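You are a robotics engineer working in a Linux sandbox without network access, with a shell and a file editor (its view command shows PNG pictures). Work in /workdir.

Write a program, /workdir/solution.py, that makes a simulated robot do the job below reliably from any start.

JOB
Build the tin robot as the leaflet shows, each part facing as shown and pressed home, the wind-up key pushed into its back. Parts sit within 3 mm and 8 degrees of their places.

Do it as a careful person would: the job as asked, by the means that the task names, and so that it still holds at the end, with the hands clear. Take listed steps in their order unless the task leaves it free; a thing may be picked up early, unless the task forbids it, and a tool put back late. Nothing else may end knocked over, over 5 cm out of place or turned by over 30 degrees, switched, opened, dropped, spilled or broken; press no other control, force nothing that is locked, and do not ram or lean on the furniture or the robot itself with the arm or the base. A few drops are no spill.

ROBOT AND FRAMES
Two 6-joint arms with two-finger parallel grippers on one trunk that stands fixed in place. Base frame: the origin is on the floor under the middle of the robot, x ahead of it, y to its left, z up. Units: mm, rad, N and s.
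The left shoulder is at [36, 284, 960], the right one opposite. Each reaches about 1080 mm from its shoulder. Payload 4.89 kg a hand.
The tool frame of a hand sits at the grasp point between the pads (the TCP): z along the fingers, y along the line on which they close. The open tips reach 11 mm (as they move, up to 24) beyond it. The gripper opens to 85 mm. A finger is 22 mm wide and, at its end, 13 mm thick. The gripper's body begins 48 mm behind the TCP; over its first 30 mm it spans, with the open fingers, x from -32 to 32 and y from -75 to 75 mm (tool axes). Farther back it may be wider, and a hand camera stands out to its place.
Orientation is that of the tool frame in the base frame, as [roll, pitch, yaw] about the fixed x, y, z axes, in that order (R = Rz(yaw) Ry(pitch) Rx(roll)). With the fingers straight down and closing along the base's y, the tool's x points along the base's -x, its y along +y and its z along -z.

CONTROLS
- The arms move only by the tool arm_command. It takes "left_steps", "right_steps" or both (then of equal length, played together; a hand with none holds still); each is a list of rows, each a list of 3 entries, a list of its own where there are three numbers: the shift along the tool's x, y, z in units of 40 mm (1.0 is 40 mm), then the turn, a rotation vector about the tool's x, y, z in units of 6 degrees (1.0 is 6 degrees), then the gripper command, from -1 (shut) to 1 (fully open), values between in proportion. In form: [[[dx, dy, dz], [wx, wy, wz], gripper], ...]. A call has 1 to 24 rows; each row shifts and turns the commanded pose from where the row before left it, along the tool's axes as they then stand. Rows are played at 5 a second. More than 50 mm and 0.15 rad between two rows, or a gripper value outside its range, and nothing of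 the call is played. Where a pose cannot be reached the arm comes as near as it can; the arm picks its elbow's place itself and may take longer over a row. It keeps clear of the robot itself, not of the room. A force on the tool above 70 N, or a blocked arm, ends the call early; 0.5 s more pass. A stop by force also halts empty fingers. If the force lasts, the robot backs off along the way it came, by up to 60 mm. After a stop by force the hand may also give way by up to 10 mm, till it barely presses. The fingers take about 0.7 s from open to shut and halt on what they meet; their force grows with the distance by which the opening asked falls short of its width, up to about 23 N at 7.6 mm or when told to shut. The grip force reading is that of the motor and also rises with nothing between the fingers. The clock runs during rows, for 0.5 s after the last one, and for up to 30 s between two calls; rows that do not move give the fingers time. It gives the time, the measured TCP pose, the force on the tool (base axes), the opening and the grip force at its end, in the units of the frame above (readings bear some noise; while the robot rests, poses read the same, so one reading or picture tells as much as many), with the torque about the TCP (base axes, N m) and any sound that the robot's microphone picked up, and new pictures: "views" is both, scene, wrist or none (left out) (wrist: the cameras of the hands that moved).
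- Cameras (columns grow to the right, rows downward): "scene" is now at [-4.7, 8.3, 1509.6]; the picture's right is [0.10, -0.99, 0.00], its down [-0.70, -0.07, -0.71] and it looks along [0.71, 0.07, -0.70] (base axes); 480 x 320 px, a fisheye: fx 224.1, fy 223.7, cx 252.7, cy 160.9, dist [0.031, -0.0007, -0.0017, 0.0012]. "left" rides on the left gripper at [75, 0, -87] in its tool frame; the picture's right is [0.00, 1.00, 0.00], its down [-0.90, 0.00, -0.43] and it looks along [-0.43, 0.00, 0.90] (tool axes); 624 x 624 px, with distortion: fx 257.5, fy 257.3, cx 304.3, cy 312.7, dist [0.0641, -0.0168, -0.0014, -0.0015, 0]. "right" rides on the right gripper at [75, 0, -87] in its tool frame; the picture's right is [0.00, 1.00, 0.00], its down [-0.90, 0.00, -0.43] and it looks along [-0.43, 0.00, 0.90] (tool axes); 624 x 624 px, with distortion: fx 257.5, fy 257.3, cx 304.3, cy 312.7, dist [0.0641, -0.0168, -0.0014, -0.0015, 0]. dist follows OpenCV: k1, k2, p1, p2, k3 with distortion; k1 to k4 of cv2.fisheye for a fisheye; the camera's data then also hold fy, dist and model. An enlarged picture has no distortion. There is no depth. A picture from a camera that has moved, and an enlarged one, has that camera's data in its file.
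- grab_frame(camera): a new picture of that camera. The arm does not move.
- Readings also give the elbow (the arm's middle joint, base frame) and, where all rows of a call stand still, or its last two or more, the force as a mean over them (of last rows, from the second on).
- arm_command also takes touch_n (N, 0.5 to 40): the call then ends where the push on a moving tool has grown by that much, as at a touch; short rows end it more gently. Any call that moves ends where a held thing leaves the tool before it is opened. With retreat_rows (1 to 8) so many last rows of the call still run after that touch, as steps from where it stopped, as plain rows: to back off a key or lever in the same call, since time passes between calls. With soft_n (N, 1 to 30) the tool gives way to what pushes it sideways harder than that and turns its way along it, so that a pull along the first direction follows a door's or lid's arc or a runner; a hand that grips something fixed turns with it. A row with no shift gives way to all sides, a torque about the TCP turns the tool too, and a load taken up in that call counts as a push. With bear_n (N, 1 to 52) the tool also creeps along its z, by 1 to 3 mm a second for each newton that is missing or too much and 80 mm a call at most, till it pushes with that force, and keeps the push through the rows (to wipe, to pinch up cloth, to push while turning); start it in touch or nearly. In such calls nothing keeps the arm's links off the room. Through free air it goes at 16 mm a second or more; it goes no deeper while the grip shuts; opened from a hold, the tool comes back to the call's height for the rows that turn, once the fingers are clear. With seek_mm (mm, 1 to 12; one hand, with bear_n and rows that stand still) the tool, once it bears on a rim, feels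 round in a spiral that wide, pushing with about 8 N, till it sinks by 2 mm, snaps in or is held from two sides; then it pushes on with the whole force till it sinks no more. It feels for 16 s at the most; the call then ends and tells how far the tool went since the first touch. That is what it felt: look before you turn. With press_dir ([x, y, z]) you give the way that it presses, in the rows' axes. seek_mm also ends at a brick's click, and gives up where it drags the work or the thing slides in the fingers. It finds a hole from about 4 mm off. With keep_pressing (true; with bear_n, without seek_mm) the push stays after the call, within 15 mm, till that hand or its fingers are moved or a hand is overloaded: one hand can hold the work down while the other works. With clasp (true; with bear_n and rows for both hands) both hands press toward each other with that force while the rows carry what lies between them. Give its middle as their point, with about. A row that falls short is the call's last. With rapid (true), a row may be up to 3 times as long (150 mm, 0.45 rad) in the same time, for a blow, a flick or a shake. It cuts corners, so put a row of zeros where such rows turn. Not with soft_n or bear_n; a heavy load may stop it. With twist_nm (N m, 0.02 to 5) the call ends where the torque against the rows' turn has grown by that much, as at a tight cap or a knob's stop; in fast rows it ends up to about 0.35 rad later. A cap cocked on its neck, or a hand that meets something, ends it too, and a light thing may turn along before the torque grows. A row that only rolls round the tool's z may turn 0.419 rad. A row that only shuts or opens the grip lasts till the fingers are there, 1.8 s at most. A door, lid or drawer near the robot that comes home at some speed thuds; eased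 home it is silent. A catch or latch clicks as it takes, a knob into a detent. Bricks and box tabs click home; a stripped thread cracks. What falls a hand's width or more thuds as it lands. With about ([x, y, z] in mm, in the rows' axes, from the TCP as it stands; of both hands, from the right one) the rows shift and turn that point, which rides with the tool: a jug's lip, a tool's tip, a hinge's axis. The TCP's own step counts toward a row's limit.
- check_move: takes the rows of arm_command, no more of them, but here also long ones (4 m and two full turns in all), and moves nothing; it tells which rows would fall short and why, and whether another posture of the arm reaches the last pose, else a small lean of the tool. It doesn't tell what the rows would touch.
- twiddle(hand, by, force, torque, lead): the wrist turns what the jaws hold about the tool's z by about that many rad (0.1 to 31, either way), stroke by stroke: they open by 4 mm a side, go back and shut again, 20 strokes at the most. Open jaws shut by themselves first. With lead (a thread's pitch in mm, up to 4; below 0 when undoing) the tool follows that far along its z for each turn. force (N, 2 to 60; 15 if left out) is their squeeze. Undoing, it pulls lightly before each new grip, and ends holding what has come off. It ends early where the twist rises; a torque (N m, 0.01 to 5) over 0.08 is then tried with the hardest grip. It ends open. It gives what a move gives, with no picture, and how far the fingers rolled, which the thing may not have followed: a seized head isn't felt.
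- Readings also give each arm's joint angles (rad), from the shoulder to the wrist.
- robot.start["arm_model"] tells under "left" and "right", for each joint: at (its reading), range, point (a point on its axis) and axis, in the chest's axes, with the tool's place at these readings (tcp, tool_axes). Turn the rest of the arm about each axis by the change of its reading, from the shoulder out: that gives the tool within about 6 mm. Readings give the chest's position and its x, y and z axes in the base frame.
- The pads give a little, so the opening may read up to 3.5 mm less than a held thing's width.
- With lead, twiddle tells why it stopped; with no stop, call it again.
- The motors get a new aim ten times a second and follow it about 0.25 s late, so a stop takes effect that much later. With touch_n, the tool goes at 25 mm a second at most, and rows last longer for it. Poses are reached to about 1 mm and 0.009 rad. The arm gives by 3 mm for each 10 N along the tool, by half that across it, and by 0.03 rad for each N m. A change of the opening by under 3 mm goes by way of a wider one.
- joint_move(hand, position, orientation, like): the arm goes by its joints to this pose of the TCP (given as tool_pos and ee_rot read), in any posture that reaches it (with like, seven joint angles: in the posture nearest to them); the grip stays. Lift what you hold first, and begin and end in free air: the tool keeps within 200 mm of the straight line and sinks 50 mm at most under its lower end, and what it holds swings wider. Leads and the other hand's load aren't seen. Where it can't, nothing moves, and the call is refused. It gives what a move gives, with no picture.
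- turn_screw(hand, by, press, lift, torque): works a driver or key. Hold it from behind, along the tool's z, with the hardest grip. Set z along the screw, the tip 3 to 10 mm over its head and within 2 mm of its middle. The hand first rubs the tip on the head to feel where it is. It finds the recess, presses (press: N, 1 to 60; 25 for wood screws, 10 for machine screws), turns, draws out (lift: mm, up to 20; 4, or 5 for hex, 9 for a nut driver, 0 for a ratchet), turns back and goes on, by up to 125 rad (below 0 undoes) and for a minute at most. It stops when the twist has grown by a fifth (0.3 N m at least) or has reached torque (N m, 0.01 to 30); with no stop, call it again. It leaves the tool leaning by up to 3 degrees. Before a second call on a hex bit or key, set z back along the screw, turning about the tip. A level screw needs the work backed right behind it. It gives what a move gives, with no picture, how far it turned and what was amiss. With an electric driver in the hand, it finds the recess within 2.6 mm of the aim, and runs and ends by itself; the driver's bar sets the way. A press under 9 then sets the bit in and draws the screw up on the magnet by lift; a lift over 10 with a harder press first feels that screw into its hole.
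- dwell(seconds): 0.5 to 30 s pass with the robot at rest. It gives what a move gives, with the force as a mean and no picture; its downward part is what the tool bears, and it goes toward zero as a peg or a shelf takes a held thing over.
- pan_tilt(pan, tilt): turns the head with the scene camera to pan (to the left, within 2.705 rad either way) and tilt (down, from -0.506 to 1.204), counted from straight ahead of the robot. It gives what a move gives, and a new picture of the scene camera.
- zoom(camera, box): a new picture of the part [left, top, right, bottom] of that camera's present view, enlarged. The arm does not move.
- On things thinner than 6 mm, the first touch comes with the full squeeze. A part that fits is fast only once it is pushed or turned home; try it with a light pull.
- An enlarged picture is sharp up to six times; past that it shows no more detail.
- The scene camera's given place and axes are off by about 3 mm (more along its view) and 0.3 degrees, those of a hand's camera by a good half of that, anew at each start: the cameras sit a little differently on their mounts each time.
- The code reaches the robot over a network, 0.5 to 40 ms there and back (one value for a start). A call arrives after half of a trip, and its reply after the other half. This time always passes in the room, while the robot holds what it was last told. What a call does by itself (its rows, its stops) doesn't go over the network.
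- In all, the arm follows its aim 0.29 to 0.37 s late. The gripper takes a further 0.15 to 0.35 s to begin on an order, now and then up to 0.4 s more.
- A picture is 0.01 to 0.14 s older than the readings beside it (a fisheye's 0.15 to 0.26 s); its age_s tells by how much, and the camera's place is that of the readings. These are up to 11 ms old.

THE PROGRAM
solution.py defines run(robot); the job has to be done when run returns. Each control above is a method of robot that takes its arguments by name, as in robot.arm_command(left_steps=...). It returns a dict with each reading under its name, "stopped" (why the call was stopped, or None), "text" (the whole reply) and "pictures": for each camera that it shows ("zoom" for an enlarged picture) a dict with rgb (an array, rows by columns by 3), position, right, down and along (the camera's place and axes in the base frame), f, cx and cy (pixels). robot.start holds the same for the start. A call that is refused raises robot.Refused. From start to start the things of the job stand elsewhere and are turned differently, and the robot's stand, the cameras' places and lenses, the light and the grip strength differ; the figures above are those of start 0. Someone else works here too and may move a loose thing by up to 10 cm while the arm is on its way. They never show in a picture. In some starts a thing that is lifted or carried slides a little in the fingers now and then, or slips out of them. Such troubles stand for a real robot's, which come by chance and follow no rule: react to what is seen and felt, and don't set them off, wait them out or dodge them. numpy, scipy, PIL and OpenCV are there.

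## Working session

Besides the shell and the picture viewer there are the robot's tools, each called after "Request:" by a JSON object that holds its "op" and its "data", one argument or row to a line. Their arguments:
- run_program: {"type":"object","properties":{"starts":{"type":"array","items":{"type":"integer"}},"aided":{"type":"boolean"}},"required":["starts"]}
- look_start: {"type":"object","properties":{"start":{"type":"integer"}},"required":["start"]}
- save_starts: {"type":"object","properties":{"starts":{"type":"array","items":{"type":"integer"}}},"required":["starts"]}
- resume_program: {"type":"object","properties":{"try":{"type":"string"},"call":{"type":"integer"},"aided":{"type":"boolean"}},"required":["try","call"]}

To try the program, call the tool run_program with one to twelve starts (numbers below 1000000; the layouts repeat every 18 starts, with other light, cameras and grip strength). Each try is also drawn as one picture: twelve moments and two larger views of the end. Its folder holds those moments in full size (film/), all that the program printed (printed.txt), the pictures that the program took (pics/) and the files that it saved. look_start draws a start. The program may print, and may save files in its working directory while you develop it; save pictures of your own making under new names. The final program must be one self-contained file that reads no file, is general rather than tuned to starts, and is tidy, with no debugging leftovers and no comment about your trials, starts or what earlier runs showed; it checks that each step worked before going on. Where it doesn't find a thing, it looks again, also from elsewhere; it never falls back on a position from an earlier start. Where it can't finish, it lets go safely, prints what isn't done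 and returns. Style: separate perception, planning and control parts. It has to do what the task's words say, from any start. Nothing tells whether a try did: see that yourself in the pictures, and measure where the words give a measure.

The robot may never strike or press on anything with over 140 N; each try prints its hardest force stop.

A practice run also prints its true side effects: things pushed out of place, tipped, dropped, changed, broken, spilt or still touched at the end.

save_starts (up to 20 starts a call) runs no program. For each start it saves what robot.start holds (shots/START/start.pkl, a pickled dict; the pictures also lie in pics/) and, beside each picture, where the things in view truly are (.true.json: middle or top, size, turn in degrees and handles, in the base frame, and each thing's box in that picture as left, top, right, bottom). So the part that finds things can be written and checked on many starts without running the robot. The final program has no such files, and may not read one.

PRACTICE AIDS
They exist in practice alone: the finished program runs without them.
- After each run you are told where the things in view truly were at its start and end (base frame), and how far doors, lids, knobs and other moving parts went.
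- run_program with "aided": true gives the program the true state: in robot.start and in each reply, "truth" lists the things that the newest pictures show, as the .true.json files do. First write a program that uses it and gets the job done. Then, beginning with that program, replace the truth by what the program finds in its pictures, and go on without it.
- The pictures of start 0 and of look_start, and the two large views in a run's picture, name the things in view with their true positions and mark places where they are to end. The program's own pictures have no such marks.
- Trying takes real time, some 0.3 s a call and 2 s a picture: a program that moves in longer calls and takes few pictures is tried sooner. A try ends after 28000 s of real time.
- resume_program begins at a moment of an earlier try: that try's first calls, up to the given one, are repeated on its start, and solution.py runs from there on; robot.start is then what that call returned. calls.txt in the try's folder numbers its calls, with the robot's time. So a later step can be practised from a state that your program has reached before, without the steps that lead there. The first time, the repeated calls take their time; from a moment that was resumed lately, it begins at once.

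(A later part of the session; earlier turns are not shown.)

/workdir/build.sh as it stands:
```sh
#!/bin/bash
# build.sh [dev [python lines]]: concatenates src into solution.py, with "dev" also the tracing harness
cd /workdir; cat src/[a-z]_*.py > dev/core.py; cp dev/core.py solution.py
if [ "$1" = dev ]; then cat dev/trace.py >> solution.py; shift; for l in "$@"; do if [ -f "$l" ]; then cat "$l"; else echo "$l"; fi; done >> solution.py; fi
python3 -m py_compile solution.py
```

```bash
cd /workdir; cat src/c_find.py; python3 -m pyflakes solution.py 2>&1 | head; awk 'length>120' solution.py
```

```text
COLOURS = ('steel', 'cream', 'black', 'brass', 'yellow', 'orange', 'red', 'green', 'blue')
TWO_FACED = {'feet': 0, 'hip': 0, 'chest': 0, 'yoke': 0, 'head': 0, 'panel': -6.8}
# For parts that are much alike in front and behind: a golden mark on one face, and the plain surface beside it.
BADGES = {
    'hip': (circle(3, -30.3, (0, 0, 10), 'y', -1), circle(3, -30.3, (24, 0, 10), 'y', -1)),
    'chest': (circle(5.7, 25.6, (0, 0, 30), 'y'), circle(11, 25.6, (0, 0, 30), 'y')),
    'yoke': (circle(2, -25.4, (0, 0, 26.3), 'y', -1), circle(2, -25.4, (22, 0, 26.3), 'y', -1)),
    'head': (circle(2.4, -21.2, (11, 0, 22.5), 'y', -1), circle(9.5, -20.2, (11, 0, 22.5), 'y', -1)),
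}
DECISIVE = 0.15
LEAFLET_SIZE, LEAFLET_LEAN = (420.0, 297.0), np.radians(29)


def ramp(value, low, high):
    return np.clip((value - low) / (high - low), 0, 1)


def pixel_grid(view, stride=1):
    steps = np.arange(0, len(view.rgb), stride)
    return np.stack(np.meshgrid(steps, steps), -1)


def tints(view):
    """Each pixel against the table's wood: red over green, green over blue, and brightness (logarithms)."""
    ground = view.onto(pixel_grid(view, 6))
    table = (ground[..., 0] > 620) & (ground[..., 0] < 960) & (np.abs(ground[..., 1]) < 540)
    wood = np.median(view.smooth[::6, ::6][table | (table.mean() < 0.2)], axis=0)
    level = np.log((view.smooth + 0.06 * wood) / (1.06 * wood))
    return level[..., 0] - level[..., 1], level[..., 1] - level[..., 2], level.max(2)


def colour_maps(view):
    """For each of the COLOURS, how well (0 to 255) each pixel agrees with it."""
    warm, gold, light = tints(view)
    green = ramp(-warm, 0.1, 0.22) * ramp(gold, -0.14, -0.04)
    blue = ramp(-gold, 0.12, 0.26) * ramp(-warm, 0.04, 0.14)
    ruddy, golden = ramp(warm, 0.14, 0.32), ramp(gold, 0.12, 0.35)
    red = ruddy * ramp(warm - gold, -0.6, 0.0)
    orange = ramp(warm - 0.07 * gold, 0.16, 0.3) * golden
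    grey = (1 - np.max([green, blue, ruddy, ramp(gold, 0.25, 0.5)], 0))
    unlike_wood = np.maximum(ramp(np.abs(light), 0.08, 0.25), ramp(-gold, 0.04, 0.1))
    pale = grey * (0.4 + 0.4 * unlike_wood) * ramp(light, -1.5, -0.8)
    black = grey * np.maximum(ramp(-light, 0.2, 0.7), 0.7 * ramp(-gold, 0.08, 0.16))
    brass = (1 - orange) * (1 - green) * np.maximum(ramp(gold, 0.05, 0.25), 0.5 * grey * unlike_wood)
    yellow = golden * (1 - orange) * ramp(warm, -0.02, 0.07)
    olive = 0.8 * ramp(gold, 0.12, 0.25) * ramp(-warm, -0.08, -0.02) * ramp(-light, 0.1, 0.35)
    maps = np.stack([pale, pale, black, brass, yellow, orange, red, np.maximum(green, olive), blue])
    return (255 * maps).astype(np.uint8)


def skin_samples(shape, eye):
    """Visible skin points, their colour numbers, and weights that let small patches count too."""
    skin, colour, facing = shape.surface(eye)
    names, which, counts = np.unique(colour, return_inverse=True, return_counts=True)
    return skin, np.array([COLOURS.index(name) for name in names], int)[which], facing / np.sqrt(counts[which])


@functools.lru_cache(maxsize=None)
def templates(kind, rest, elevation):
    """A part in a rest at many yaws, seen from +x: yaws, edge points and directions, skin points and colours."""
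    def spread(weight, count):
        return np.searchsorted(np.cumsum(weight), (np.arange(count) + 0.5) * weight.sum() / count)

    @functools.lru_cache(maxsize=None)
    def aspect(sector):
        eye = shape.middle + apply(turn(z=-sector * np.pi / 10) @ turn(y=-elevation), (400, 0, 0)) @ lie[:3, :3]
        points, direction, weight = shape.outline(eye, 1.5)
        skin, colour, share = skin_samples(shape, eye)
        edge, spot = spread(weight, 48), spread(share, 20)
        return points[edge] - shape.middle, direction[edge], skin[spot] - shape.middle, colour[spot]

    shape, lie, rows = SHAPES[kind], rests(kind)[rest], []
    for yaw in [0.0] if Thing(kind, lie).spins else np.arange(0, 2 * np.pi, min(5 / shape.radius, 0.2)):
        *vectors, colour = aspect(round(yaw * 10 / np.pi) % 20)
        rows.append((yaw, *(v @ (turn(z=yaw) @ lie)[:3, :3].T for v in vectors), colour))
    return [np.array(column) for column in zip(*rows)]


def proposals(view, kinds, allowed, toppled=False, cell=48.0):
    """Parts (upright, or also toppled) that may lie in a view where allowed(points) holds, each with a rough score."""
    def lookup(offsets, layer):
        return offsets.round().astype(np.int32) @ np.int32((1, span)) + np.int32(layer * span ** 2)

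    size, pad = len(view.rgb), 200
    span = size + 2 * pad
    scale = view.focal / view.local(view.onto(pixel_grid(view)))[..., 2].astype(np.float32)
    near = (255 / (1 + (view.edge_distance / (2.2 * scale)) ** 4)).astype(np.uint8)
    maps = np.concatenate([near, colour_maps(view)])
    maps = np.pad(maps, ((0, 0), (pad, pad), (pad, pad)), constant_values=64).ravel()
    warm, gold, light = tints(view)
    busy = cv2.blur((view.edge_distance.min(0) < 1).astype(np.float32), (25, 25)) > 0.06
    busy |= (np.hypot(warm, gold) > 0.2) | (light < -0.5)
    spots = view.onto(pixel_grid(view, 4)[busy[::4, ::4]], TABLE_Z + 10)
    cells, counts = np.unique(spots[allowed(spots), :2] // cell, axis=0, return_counts=True)
    steps = np.arange(0, cell, 3.0) - cell / 2
    grid = np.stack(np.meshgrid(steps, steps, [0]), -1).reshape(-1, 3)
    guises = [(kind, rest) for kind in kinds for rest in range(len(rests(kind)) if toppled else 1)]
    for (x, y), (kind, rest) in itertools.product((cells[counts > 3] + 0.5) * cell, guises):
        lying = Thing(kind, rests(kind)[rest])
        centre = np.array([x, y, TABLE_Z + lying.middle[2]])
        places = centre + grid
        places = places[view.inside(view.project(places), 8) & allowed(places)]
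        if not len(places):
            continue
        ray = view.eye - centre
        azimuth, elevation = np.arctan2(ray[1], ray[0]), np.arcsin(ray[2] / norm(ray))
        yaws, points, direction, skin, colour = templates(kind, rest, 0.35 * round(elevation / 0.35))
        pose, origin = shift(*centre) @ turn(z=azimuth), view.project(centre)
        base = lookup(view.project(places) + pad, 0)
        tinted = lookup(view.project(apply(pose, skin)) - origin, 8 + colour)
        if maps.take(base[::3, None, None] + tinted[::3], mode='clip').mean(2).max() < 90:
            continue
        pixels, normals = view.normals(apply(pose, points).reshape(-1, 3), direction.reshape(-1, 3) @ pose[:3, :3].T)
        edged = lookup(pixels - origin, orientation(normals)).reshape(len(yaws), -1)
        rough = maps.take(base[:, None, None] + edged[:, ::4], mode='clip').sum(2, dtype=np.int16)
        i, j = np.unravel_index(np.argsort(rough, axis=None)[-250:], rough.shape)
        matches = [maps.take(base[i, None] + offsets[j], mode='clip').mean(1) for offsets in (edged, tinted)]
        score = np.sqrt(np.prod(matches, 0)) / 255
        k = score.argmax()
        if score[k] > 0.42:
            place = shift(*places[i[k]]) @ turn(z=azimuth + yaws[j[k]])
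            yield score[k], Thing(kind, place @ shift(*-lying.middle) @ lying.pose)


def likeness(thing, views, blockers=()):
    """How well the pictures confirm a thing's edges and colours, from 0 to 1."""
    sums = np.zeros((2, 2))
    for view in views:
        if view.inside(view.project(thing.middle)):
            scale = view.scale(thing.middle)
            points, direction, weight = visible_edges([thing], view, blockers, 1.5)
            match = view.edge_match(*view.normals(points, direction), 1.5 * scale)
            sums[0] += scale * match @ weight, scale * weight.sum()
            skin, colour, weight = skin_samples(thing.shape, apply(inv(thing.pose), view.eye))
            skin = apply(thing.pose, skin)
            seen = view.unhidden(skin, [t for t in blockers if t is not thing])
            u, v = view.project(skin[seen]).round().astype(int).T
            sums[1] += colour_maps(view)[colour[seen], v, u] / 255 @ weight[seen], weight[seen].sum()
    return float(np.sqrt(np.prod(sums[:, 0] / (sums[:, 1] + (5, 0.3)))))


def badge_evidence(thing, view, blockers):
    """Above zero if a picture shows a part's mark where its pose has it, below zero if the mark is not there."""
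    gold, levels = tints(view)[1], []
    for points, normal in BADGES[thing.kind]:
        points = apply(thing.pose, points)
        u, v = view.project(points[view.unhidden(points, {thing, *blockers})]).round().astype(int).T
        ray = view.eye - points[0]
        if len(u) < len(points) / 2 or ray @ thing.pose[:3, :3] @ normal < 0.25 * norm(ray):
            return 0.0
        levels.append(np.percentile(gold[v, u], 80))
    return levels[0] - levels[1] - 0.35


def faces_away(thing, views, blockers):
    """Whether the pictures show a part's back where its pose has the front."""
    return thing.kind in BADGES and DECISIVE < sum(
        badge_evidence(turned_round(thing), view, blockers) - badge_evidence(thing, view, blockers) for view in views)


def crosswise_line(views, ahead, skew, length, evidence):
    """The stretch of this length on the table, running left to right, that has most evidence: its pose and score."""
    x, yaw, y = np.meshgrid(np.arange(*ahead, 3.0), np.arange(-skew, skew, 0.012), np.arange(-546, 547, 21.0),
                            indexing='ij')
    points = np.stack([x - y * np.tan(yaw), y, np.full_like(x, TABLE_Z)], -1)
    score = np.zeros(x.shape)
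    for view in views:
        seen = view.inside(view.project(points), 15)
        at = points[seen]
        edge = view.edge_match(*view.normals(at, np.array([0, 1.0, 0])), 4.0)
        before, behind = (view.project(at + step).round().astype(int).clip(0, len(view.rgb) - 1).T[::-1]
                          for step in ((-7, 0, 0), (6, 0, 0)))
        change = [tint[tuple(behind)] - tint[tuple(before)] for tint in tints(view)]
        score[seen] = np.maximum(score[seen], edge * evidence(*change))
    score = uniform_filter1d(score, round(length / 21), mode='constant')
    best = np.unravel_index(score.argmax(), score.shape)
    return on_table(*points[best][:2], yaw[best]), score[best]


class Room:
    """The table's front edge and the leaflet that leans at its back, as wide views show them."""

    def __init__(self, views):
        edge, score = crosswise_line(views, (520, 720), 0.024, 900, lambda warm, gold, light: ramp(light, -0.1, 0.3))
        self.front = edge[0, 3] if score > 0.4 else min(view.onto(pixel_grid(view, 60))[..., 0].min() for view in views)
        self.leaflet, _ = crosswise_line(views, (880, 1160), 0.24, LEAFLET_SIZE[0],
                                         lambda warm, gold, light: ramp(-gold, 0.02, 0.12))
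        half, height = LEAFLET_SIZE[0] / 2 + 20, LEAFLET_SIZE[1]
        board = Boxes.of([((-3, 120), (-half, half), (-60, height + 5))]).at(self.leaflet @ turn(y=LEAFLET_LEAN))
        self.boxes = Boxes.join([board, Boxes.of([((20, 220), (-half, half), (0, 30))]).at(self.leaflet)])

    def holds(self, points, margin=0.0):
        """Which points lie over the open table, by this margin."""
        local = apply(inv(self.leaflet), points)
        covered = (local[..., 0] > -margin) & (np.abs(local[..., 1]) < LEAFLET_SIZE[0] / 2 + 10 + margin)
        x, y = points[..., 0], points[..., 1]
        return ~covered & (x > self.front + margin) & (x < 1200) & (np.abs(y) < 560 - margin)


def on_its_rest(thing, distance, angle):
    """A group in which a part only slides and turns on the table."""
    return Group([thing], (distance, distance, 0.01, 1e-4, 1e-4, 1e-4 if thing.spins else angle), shift(*thing.middle))


def turned_round(thing):
    """A trial copy of a part, turned by half a turn about the vertical."""
    centre = shift(*apply(thing.pose, (0, TWO_FACED.get(thing.kind, 0), thing.shape.middle[2])))
    return Thing(thing.kind, centre @ turn(z=np.pi) @ inv(centre) @ thing.pose)


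def polish(thing, views, blockers):
    """Fit a part on the table to each of its best views alone; returns its likeness."""
    skin, found = apply(thing.pose, thing.shape.skin[::9]), []
    worth = {view: view.scale(thing.middle) * view.unhidden(skin, blockers).mean() ** 4 + 1e-6 for view in views}
    for view in sorted(views, key=worth.get)[-3:]:
        if worth[view] >= max(worth.values()) / 4:
            copy = Thing(thing.kind, thing.pose)
            seek(on_its_rest(copy, 2.5, 0.06), [view], blockers, 240)
            found.append((likeness(copy, [view], blockers), worth[view], copy.pose))
    scores, weights, poses = zip(*found)
    thing.pose = poses[np.argmax(scores)]
    return np.average(scores, weights=weights)


def overlaps(thing, others):
    """Whether a part reaches well into one of the others."""
    def share_within(outer, inner):
        core = 0.4 * inner.shape.centre + 0.6 * inner.shape.skin[::9]
        return outer.shape.encloses(apply(inv(outer.pose) @ inner.pose, core)).mean()

    return any(norm(other.middle - thing.middle) < other.shape.radius + thing.shape.radius and
               max(share_within(thing, other), share_within(other, thing)) > 0.15 for other in others)


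def lies_within(thing, allowed):
    """Whether most of a part is where allowed(points) holds."""
    return allowed(apply(thing.pose, thing.shape.skin[::9])).mean() > 0.7


def alike(thing, other):
    """Whether two trial parts are of one kind and in nearly one pose."""
    points = [(0, 0, 0), (0, 0, thing.shape.high[2])] if thing.kind in ROUND else thing.shape.skin[::9]
    return thing.kind == other.kind and np.abs(apply(thing.pose, points) - apply(other.pose, points)).max() < 5


def find_parts(views, wanted, allowed, known=(), toppled=False):
    """Look for the wanted kinds (with repeats) beside the known things; returns finds with their likeness."""
    def priority(score, thing):
        return -score - 0.03 * np.log(thing.shape.radius / 10) - 0.02 * thing.upright

    wanted, found, polished = list(wanted), {}, []
    rough = [p for view in views for p in proposals(view, sorted(set(wanted)), allowed, toppled)]
    queue = [(priority(score + 0.05, thing), k, None, thing) for k, (score, thing) in enumerate(rough)]
    heapq.heapify(queue)
    while queue and wanted:
        _, k, score, thing = heapq.heappop(queue)
        if thing.kind not in wanted or overlaps(thing, [*found, *known]):
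            continue
        if score is not None:
            found[thing] = score
            wanted.remove(thing.kind)
        elif not any(alike(thing, other) for other in polished):
            score = polish(thing, views, [*found, *known])
            if score > 0.4 and (thing.kind in TWO_FACED or not thing.upright):
                other = turned_round(thing)
                if (rival := polish(other, views, [*found, *known])) > score:
                    score, thing = rival, other
            polished.append(thing)
            if score > 0.5 and lies_within(thing, allowed):
                heapq.heappush(queue, (priority(score, thing), k, score, thing))
    return found


def identify(views, kinds, allowed, known):
    """The part of these kinds that explains most in close pictures, resting or leaning, and how sure it is (0 to 1)."""
    def judge(group, prior):
        seek(group, views, known, 900)
        fit([group], views, known, reach=0.9)
        fit([group], views, known, reach=0.5)
        share, like = prior * group.share, likeness(group.things[0], views, known)
        return (share - 0.2) * group.length * like, group.things[0], share * like

    rough = sorted((p for view in views for p in proposals(view, kinds, allowed, True)), key=lambda p: -p[0])
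    seeds = (seed for _, thing in rough if not overlaps(thing, known) for seed in (thing, turned_round(thing)))
    trials, verdicts = {}, [(0.0, None, 0.0)]
    for seed in itertools.islice((seed for seed in seeds if not any(alike(seed, other) for other in trials)), 40):
        seek(on_its_rest(seed, 3.5, 0.08), views, known, 300)
        if not any(alike(seed, other) for other in trials):
            trials[seed] = likeness(seed, views, known)
    for thing in sorted(trials, key=trials.get)[-6:]:
        verdicts.append(judge(on_its_rest(thing, 1.5, 0.04), 1.0 if thing.upright else 0.95))
        leaning = Thing(thing.kind, thing.pose)
        verdict = judge(Group([leaning], (2.5, 2.5, 2.5, 0.2, 0.2, 0.2), shift(*leaning.middle)), 0.82)
        if thing.kind in ROUND:
            leaning.pose = leaning.pose @ turn(z=np.arctan2(-leaning.pose[2, 0], leaning.pose[2, 1]))
        lowest = apply(leaning.pose, leaning.shape.points)[:, 2].min()
        if abs(leaning.pose[2, :3] @ thing.pose[2, :3]) < 0.995 and lowest > TABLE_Z - 2:
            verdicts.append(verdict)
    return max(verdicts, key=lambda verdict: verdict[0])[1:]
python3.13: No module named pyflakes
```

```bash
cd /workdir && cp solution.py /tmp/sol_before.py && ./build.sh && cmp solution.py /tmp/sol_before.py && echo same && wc solution.py && grep -n "trace\|pickle\|open(" solution.py | head; ls runs | tail -8; python3 -c "import ast;ast.parse(open('solution.py').read());print('ok')"
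```

```text
same
  2246  13805 113266 solution.py
033_start16
033_start17
034_start10
035_start10
036_start1
036_start15
037_start6
037_start8
ok
```

Request:
{"op": "run_program", "data": {
  "starts": [23,24,25,26]
}}

```text
start 23: the program ran to its end; ended at 978 s after 456 calls; force stops 0; side effects: none; picture: runs/038_start23/film.png
truly, at the start (base frame, mm): robot foot unit middle [785.0, 61.0, 781.0], turned 1.0 degrees; ribbed leg middle [788.0, -207.0, 767.0], turned -94.0 degrees; ribbed leg middle [900.0, -313.0, 767.0], turned -136.0 degrees; clockwork motor middle [736.0, -30.0, 762.0], turned 167.0 degrees; dial panel middle [659.0, -77.0, 761.0], turned 52.0 degrees; wind-up key middle [827.0, -319.0, 747.0], turned 30.0 degrees; neck collar middle [816.0, -74.0, 744.0], turned -97.0 degrees; toe lamp middle [930.0, 254.0, 747.0], turned -127.0 degrees; toe lamp middle [855.0, 35.0, 747.0], turned 169.0 degrees; hip block middle [851.0, 240.0, 752.0], turned -165.0 degrees; chest shell middle [663.0, 71.0, 771.0], turned -51.0 degrees; shoulder yoke middle [711.0, 346.0, 765.0], turned -124.0 degrees; claw arm middle [861.0, 411.0, 752.0], turned 16.0 degrees; claw arm middle [867.0, -167.0, 752.0], turned 8.0 degrees; robot head middle [722.0, 201.0, 761.0], turned 173.0 degrees; head beacon middle [1029.0, -339.0, 749.0], turned -121.0 degrees
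truly, at the end (base frame, mm): robot foot unit middle [732.0, 44.0, 781.0], turned -91.0 degrees; ribbed leg middle [738.0, 22.0, 783.0], turned 15.0 degrees; ribbed leg middle [738.0, 66.0, 783.0], turned -54.0 degrees; clockwork motor middle [738.0, 44.0, 848.0], turned -91.0 degrees; dial panel middle [705.0, 45.0, 859.0], turned -90.0 degrees; wind-up key middle [763.0, 44.0, 855.0], turned -92.0 degrees; neck collar middle [738.0, 45.0, 901.0], turned -21.0 degrees; toe lamp middle [706.0, 23.0, 763.0], turned -113.0 degrees; toe lamp middle [707.0, 67.0, 763.0], turned -175.0 degrees; hip block middle [736.0, 44.0, 822.0], turned -91.0 degrees; chest shell middle [734.0, 44.0, 857.0], turned -90.0 degrees; shoulder yoke middle [738.0, 44.0, 892.0], turned -90.0 degrees; claw arm middle [712.0, 97.0, 884.0], turned -91.0 degrees; claw arm middle [711.0, -8.0, 884.0], turned -89.0 degrees; robot head middle [738.0, 44.0, 927.0], turned -90.0 degrees; head beacon middle [738.0, 44.0, 951.0], turned -37.0 degrees
Trouble: the hip is not where it should be.
Not fitted: nothing.
Fitted, but in doubt: nothing.
Catches not heard to hold: 0.

start 24: the program ran to its end; ended at 1425 s after 658 calls; force stops 0; side effects: none; picture: runs/038_start24/film.png
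truly, at the start (base frame, mm): robot foot unit middle [696.0, 100.0, 781.0], turned 65.0 degrees; ribbed leg middle [938.0, 340.0, 767.0], turned -16.0 degrees; ribbed leg middle [856.0, -11.0, 767.0], turned 35.0 degrees; clockwork motor middle [896.0, -104.0, 762.0], turned -159.0 degrees; dial panel middle [916.0, -395.0, 761.0], turned -42.0 degrees; wind-up key middle [767.0, -436.0, 747.0], turned 146.0 degrees; neck collar middle [796.0, -164.0, 744.0], turned 88.0 degrees; toe lamp middle [775.0, 4.0, 747.0], turned 104.0 degrees; toe lamp middle [760.0, -320.0, 747.0], turned 89.0 degrees; hip block middle [838.0, 157.0, 752.0], turned 146.0 degrees; chest shell middle [649.0, 236.0, 771.0], turned 119.0 degrees; shoulder yoke middle [647.0, -134.0, 765.0], turned -82.0 degrees; claw arm middle [739.0, 319.0, 752.0], turned 0.0 degrees; claw arm middle [967.0, -329.0, 752.0], turned 88.0 degrees; robot head middle [757.0, -58.0, 761.0], turned 27.0 degrees; head beacon middle [841.0, -414.0, 749.0], turned -34.0 degrees
truly, at the end (base frame, mm): robot foot unit middle [661.0, 45.0, 781.0], turned -91.0 degrees; ribbed leg middle [667.0, 67.0, 783.0], turned -113.0 degrees; ribbed leg middle [667.0, 23.0, 783.0], turned 89.0 degrees; dial panel middle [634.0, 46.0, 859.0], turned -90.0 degrees; wind-up key middle [693.0, 45.0, 855.0], turned -89.0 degrees; neck collar middle [666.0, 45.0, 901.0], turned 153.0 degrees; toe lamp middle [635.0, 23.0, 763.0], turned 161.0 degrees; toe lamp middle [636.0, 67.0, 763.0], turned 93.0 degrees; hip block middle [665.0, 45.0, 822.0], turned -91.0 degrees; chest shell middle [663.0, 45.0, 857.0], turned -90.0 degrees; shoulder yoke middle [667.0, 45.0, 892.0], turned -91.0 degrees; claw arm middle [642.0, 97.0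, 884.0], turned -91.0 degrees; claw arm middle [640.0, -7.0, 884.0], turned -90.0 degrees; robot head middle [667.0, 45.0, 927.0], turned -91.0 degrees; head beacon middle [667.0, 45.0, 951.0], turned -116.0 degrees; aerial middle [667.0, 64.0, 960.0], turned -36.0 degrees
Trouble: the fingers did not find the leg.
Trouble: the yoke slipped.
Trouble: the beacon slipped.
Trouble: the beacon does not go in.
Trouble: the aerial slipped.
Not fitted: nothing.
Fitted, but in doubt: nothing.
Catches not heard to hold: 0.

start 25: the program ran to its end; ended at 887 s after 433 calls; force stops 0; side effects: none; picture: runs/038_start25/film.png
truly, at the start (base frame, mm): robot foot unit middle [669.0, -95.0, 781.0], turned 67.0 degrees; ribbed leg middle [798.0, 33.0, 767.0], turned 43.0 degrees; ribbed leg middle [590.0, 16.0, 767.0], turned 135.0 degrees; clockwork motor middle [815.0, -52.0, 762.0], turned -39.0 degrees; dial panel middle [598.0, -308.0, 761.0], turned 17.0 degrees; wind-up key middle [723.0, -383.0, 747.0], turned 38.0 degrees; neck collar middle [561.0, -208.0, 744.0], turned -150.0 degrees; toe lamp middle [721.0, -275.0, 747.0], turned 75.0 degrees; toe lamp middle [937.0, -137.0, 747.0], turned 2.0 degrees; hip block middle [732.0, 183.0, 752.0], turned 53.0 degrees; chest shell middle [576.0, 190.0, 771.0], turned -104.0 degrees; shoulder yoke middle [895.0, 66.0, 765.0], turned 92.0 degrees; claw arm middle [654.0, 322.0, 752.0], turned 71.0 degrees; claw arm middle [864.0, -305.0, 752.0], turned -96.0 degrees; robot head middle [788.0, -128.0, 761.0], turned 116.0 degrees; head beacon middle [661.0, -215.0, 749.0], turned 178.0 degrees
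truly, at the end (base frame, mm): robot foot unit middle [670.0, 0.0, 781.0], turned -90.0 degrees; ribbed leg middle [677.0, -22.0, 783.0], turned -46.0 degrees; ribbed leg middle [676.0, 22.0, 783.0], turned 64.0 degrees; dial panel middle [644.0, 0.0, 859.0], turned -90.0 degrees; wind-up key middle [702.0, 0.0, 855.0], turned -90.0 degrees; neck collar middle [676.0, 0.0, 901.0], turned -68.0 degrees; toe lamp middle [646.0, 22.0, 763.0], turned 70.0 degrees; toe lamp middle [645.0, -22.0, 763.0], turned 24.0 degrees; hip block middle [675.0, 0.0, 822.0], turned -90.0 degrees; chest shell middle [673.0, 0.0, 857.0], turned -90.0 degrees; shoulder yoke middle [676.0, 0.0, 892.0], turned -90.0 degrees; claw arm middle [650.0, 52.0, 884.0], turned -90.0 degrees; claw arm middle [651.0, -52.0, 884.0], turned -89.0 degrees; robot head middle [676.0, 0.0, 927.0], turned -90.0 degrees; head beacon middle [677.0, 0.0, 951.0], turned -92.0 degrees; aerial middle [676.0, 19.0, 960.0], turned 36.0 degrees
Trouble: the leg is not where it should be.
Not fitted: nothing.
Fitted, but in doubt: nothing.
Catches not heard to hold: 0.

start 26: the program ran to its end; ended at 1021 s after 483 calls; force stops 0; side effects: none; picture: runs/038_start26/film.png
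truly, at the start (base frame, mm): robot foot unit middle [929.0, 41.0, 781.0], turned -88.0 degrees; ribbed leg middle [711.0, 199.0, 767.0], turned 32.0 degrees; ribbed leg middle [755.0, 23.0, 767.0], turned -31.0 degrees; clockwork motor middle [671.0, -347.0, 762.0], turned 36.0 degrees; dial panel middle [886.0, -356.0, 761.0], turned 106.0 degrees; wind-up key middle [709.0, -92.0, 747.0], turned 179.0 degrees; neck collar middle [629.0, -58.0, 744.0], turned 79.0 degrees; toe lamp middle [732.0, -217.0, 747.0], turned 65.0 degrees; toe lamp middle [727.0, -160.0, 747.0], turned 176.0 degrees; hip block middle [633.0, 222.0, 752.0], turned 84.0 degrees; chest shell middle [782.0, 285.0, 771.0], turned 8.0 degrees; shoulder yoke middle [878.0, 255.0, 765.0], turned 100.0 degrees; claw arm middle [922.0, 402.0, 752.0], turned -84.0 degrees; claw arm middle [785.0, -173.0, 752.0], turned 175.0 degrees; robot head middle [837.0, -51.0, 761.0], turned 34.0 degrees; head beacon middle [855.0, -268.0, 749.0], turned 63.0 degrees
truly, at the end (base frame, mm): robot foot unit middle [729.0, 45.0, 781.0], turned -90.0 degrees; ribbed leg middle [735.0, 68.0, 783.0], turned -54.0 degrees; ribbed leg middle [735.0, 23.0, 783.0], turned 54.0 degrees; clockwork motor middle [735.0, 46.0, 848.0], turned 91.0 degrees; dial panel middle [702.0, 45.0, 859.0], turned -89.0 degrees; wind-up key middle [761.0, 46.0, 855.0], turned -90.0 degrees; neck collar middle [735.0, 46.0, 901.0], turned 170.0 degrees; toe lamp middle [704.0, 67.0, 763.0], turned 83.0 degrees; toe lamp middle [704.0, 23.0, 763.0], turned -115.0 degrees; hip block middle [733.0, 45.0, 822.0], turned -89.0 degrees; chest shell middle [732.0, 46.0, 857.0], turned -89.0 degrees; shoulder yoke middle [735.0,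 46.0, 892.0], turned -88.0 degrees; claw arm middle [710.0, -7.0, 884.0], turned -88.0 degrees; claw arm middle [708.0, 97.0, 884.0], turned -89.0 degrees; robot head middle [735.0, 46.0, 927.0], turned -88.0 degrees; head beacon middle [735.0, 46.0, 951.0], turned 143.0 degrees
Not fitted: nothing.
Fitted, but in doubt: nothing.
Catches not heard to hold: 1.
```

```bash
cd /workdir && python3 dev/ends.py runs/038_start* && cat dev/ends.py && cat runs/038_start26/printed.txt && grep -n -i "click\|snap\|sound" runs/038_start26/calls.txt | head -60
```

```text
import sys, glob, os
from PIL import Image, ImageDraw
rows=[]
for d in sys.argv[1:]:
    fs=sorted(glob.glob(d+'/pics/*.png'), key=lambda f:int(os.path.basename(f).split('_')[0]))
    z=[f for f in fs if 'zoom' in f][-2:]
    rows.append((d,z))
S=480
cols=4
n=sum(len(z) for _,z in rows)
im=Image.new('RGB',(S*cols,S*((n+cols-1)//cols)))
k=0
for d,z in rows:
    for f in z:
        p=Image.open(f).convert('RGB'); p.thumbnail((S,S))
        ImageDraw.Draw(p).text((4,4),os.path.basename(d),fill=(255,255,0))
        im.paste(p,(S*(k%cols),S*(k//cols))); k+=1
im.save('/tmp/ends.png')
Not fitted: nothing.
Fitted, but in doubt: nothing.
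Catches not heard to hold: 1.
```

View /tmp/ends.png

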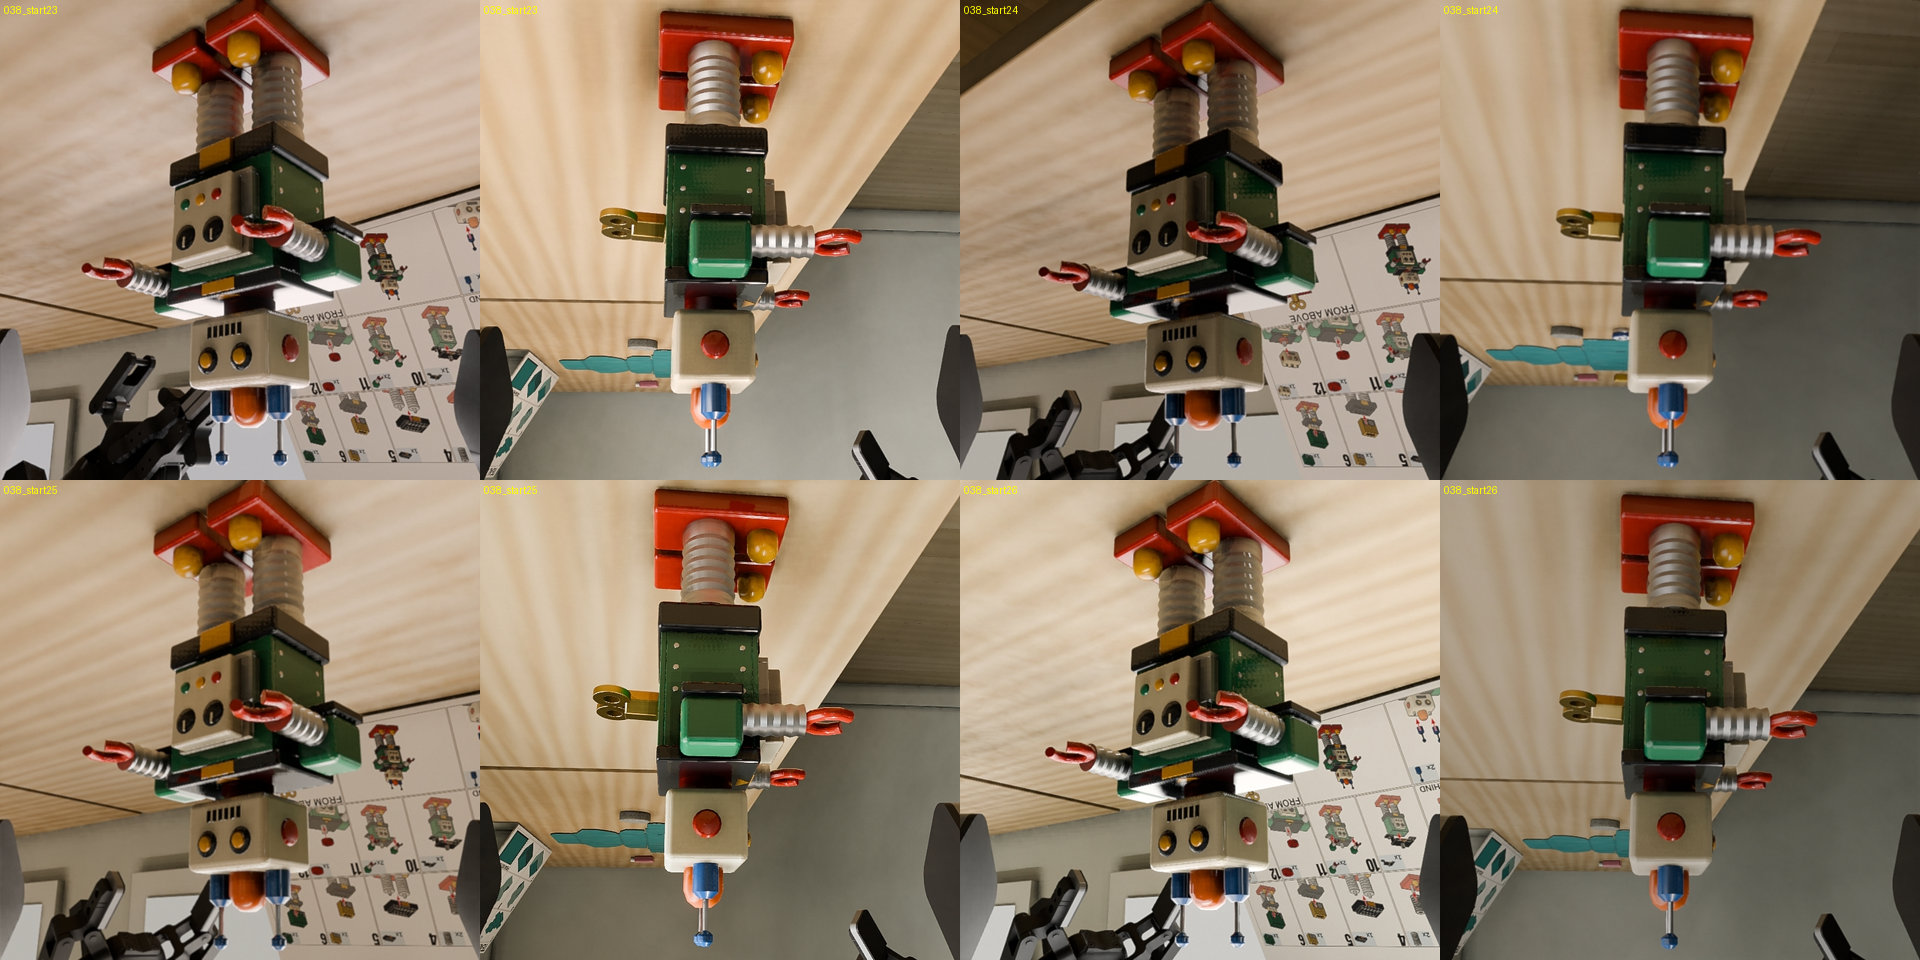

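```bash
cd /workdir && ls runs/038_start26; head -c 1500 runs/038_start26/calls.txt; echo; tail -50 runs/038_start26/calls.txt | cut -c1-220
```

```text
calls.txt
film
film.png
pics
printed.txt
solution.py
1 2.3 s arm_command
2 2.3 s zoom
3 2.4 s zoom
4 4.9 s arm_command
5 4.9 s zoom
6 4.9 s zoom
7 7.4 s arm_command
8 7.4 s zoom
9 7.5 s zoom
10 10.0 s arm_command
11 10.0 s zoom
12 10.0 s zoom
13 25.8 s arm_command
14 25.9 s zoom
15 29.7 s arm_command
16 29.7 s zoom
17 33.6 s arm_command
18 33.6 s zoom
19 37.6 s arm_command
20 37.6 s zoom
21 41.5 s arm_command
22 41.5 s zoom
23 45.4 s arm_command
24 45.4 s zoom
25 50.9 s arm_command
26 50.9 s zoom
27 55.5 s arm_command
28 55.5 s zoom
29 61.4 s arm_command
30 63.7 s arm_command
31 63.7 s zoom
32 64.1 s zoom
33 70.0 s arm_command
34 72.9 s arm_command
35 72.9 s zoom
36 82.9 s arm_command
37 82.9 s zoom
38 87.3 s arm_command
39 89.0 s arm_command
40 92.9 s arm_command
41 98.0 s arm_command
42 99.5 s arm_command
43 101.1 s arm_command
44 101.2 s zoom
45 107.5 s arm_command
46 107.5 s zoom
47 111.8 s arm_command
48 113.5 s arm_command
49 119.1 s arm_command
50 119.9 s arm_command
51 124.8 s arm_command
52 126.3 s arm_command
53 128.0 s arm_command
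54 128.0 s zoom
55 131.4 s arm_command
56 131.4 s zoom
57 135.7 s arm_command
58 137.4 s arm_command
59 138.5 s arm_command
60 142.8 s arm_command
61 147.8 s arm_command
62 149.3 s arm_command
63 151.0 s arm_command
64 151.0 s zoom
65 154.4 s arm_command
66 156.1 s arm_command
67 159.0 s arm_command
68 159.0 s zoom
69 163.3 s arm_command
70 165.0 s arm_command
71 169.9 s arm_command
72 172.6 s arm_command
73 172.6 s zoom
74 172.7 s zoom
75 174.5 s arm_command
76 176.8 s arm_command
77 178.5
434 889.2 s arm_command
435 892.4 s arm_command
436 893.7 s arm_command
437 895.2 s arm_command
438 898.4 s arm_command
439 899.7 s arm_command
440 901.0 s arm_command
441 904.3 s arm_command
442 905.6 s arm_command
443 906.9 s arm_command
444 911.7 s arm_command
445 913.4 s arm_command
446 917.5 s arm_command
447 919.4 s arm_command
448 919.4 s zoom
449 925.6 s arm_command
450 927.5 s arm_command
451 931.4 s arm_command
452 936.0 s arm_command
453 936.9 s arm_command
454 937.7 s arm_command
455 940.8 s arm_command
456 943.9 s arm_command
457 944.0 s zoom
458 947.8 s arm_command
459 952.3 s arm_command
460 953.1 s arm_command
461 956.2 s arm_command
462 959.3 s arm_command
463 959.3 s zoom
464 965.7 s arm_command
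465 967.6 s arm_command
466 971.5 s arm_command
467 975.9 s arm_command
468 976.8 s arm_command
469 979.9 s arm_command
470 983.0 s arm_command
471 983.0 s zoom
472 986.8 s arm_command
473 991.3 s arm_command
474 994.4 s arm_command
475 997.4 s arm_command
476 997.5 s zoom
477 1002.8 s arm_command
478 1004.9 s arm_command
479 1004.9 s zoom
480 1006.6 s arm_command
481 1006.7 s zoom
482 1017.5 s arm_command
483 1021.5 s arm_command
```

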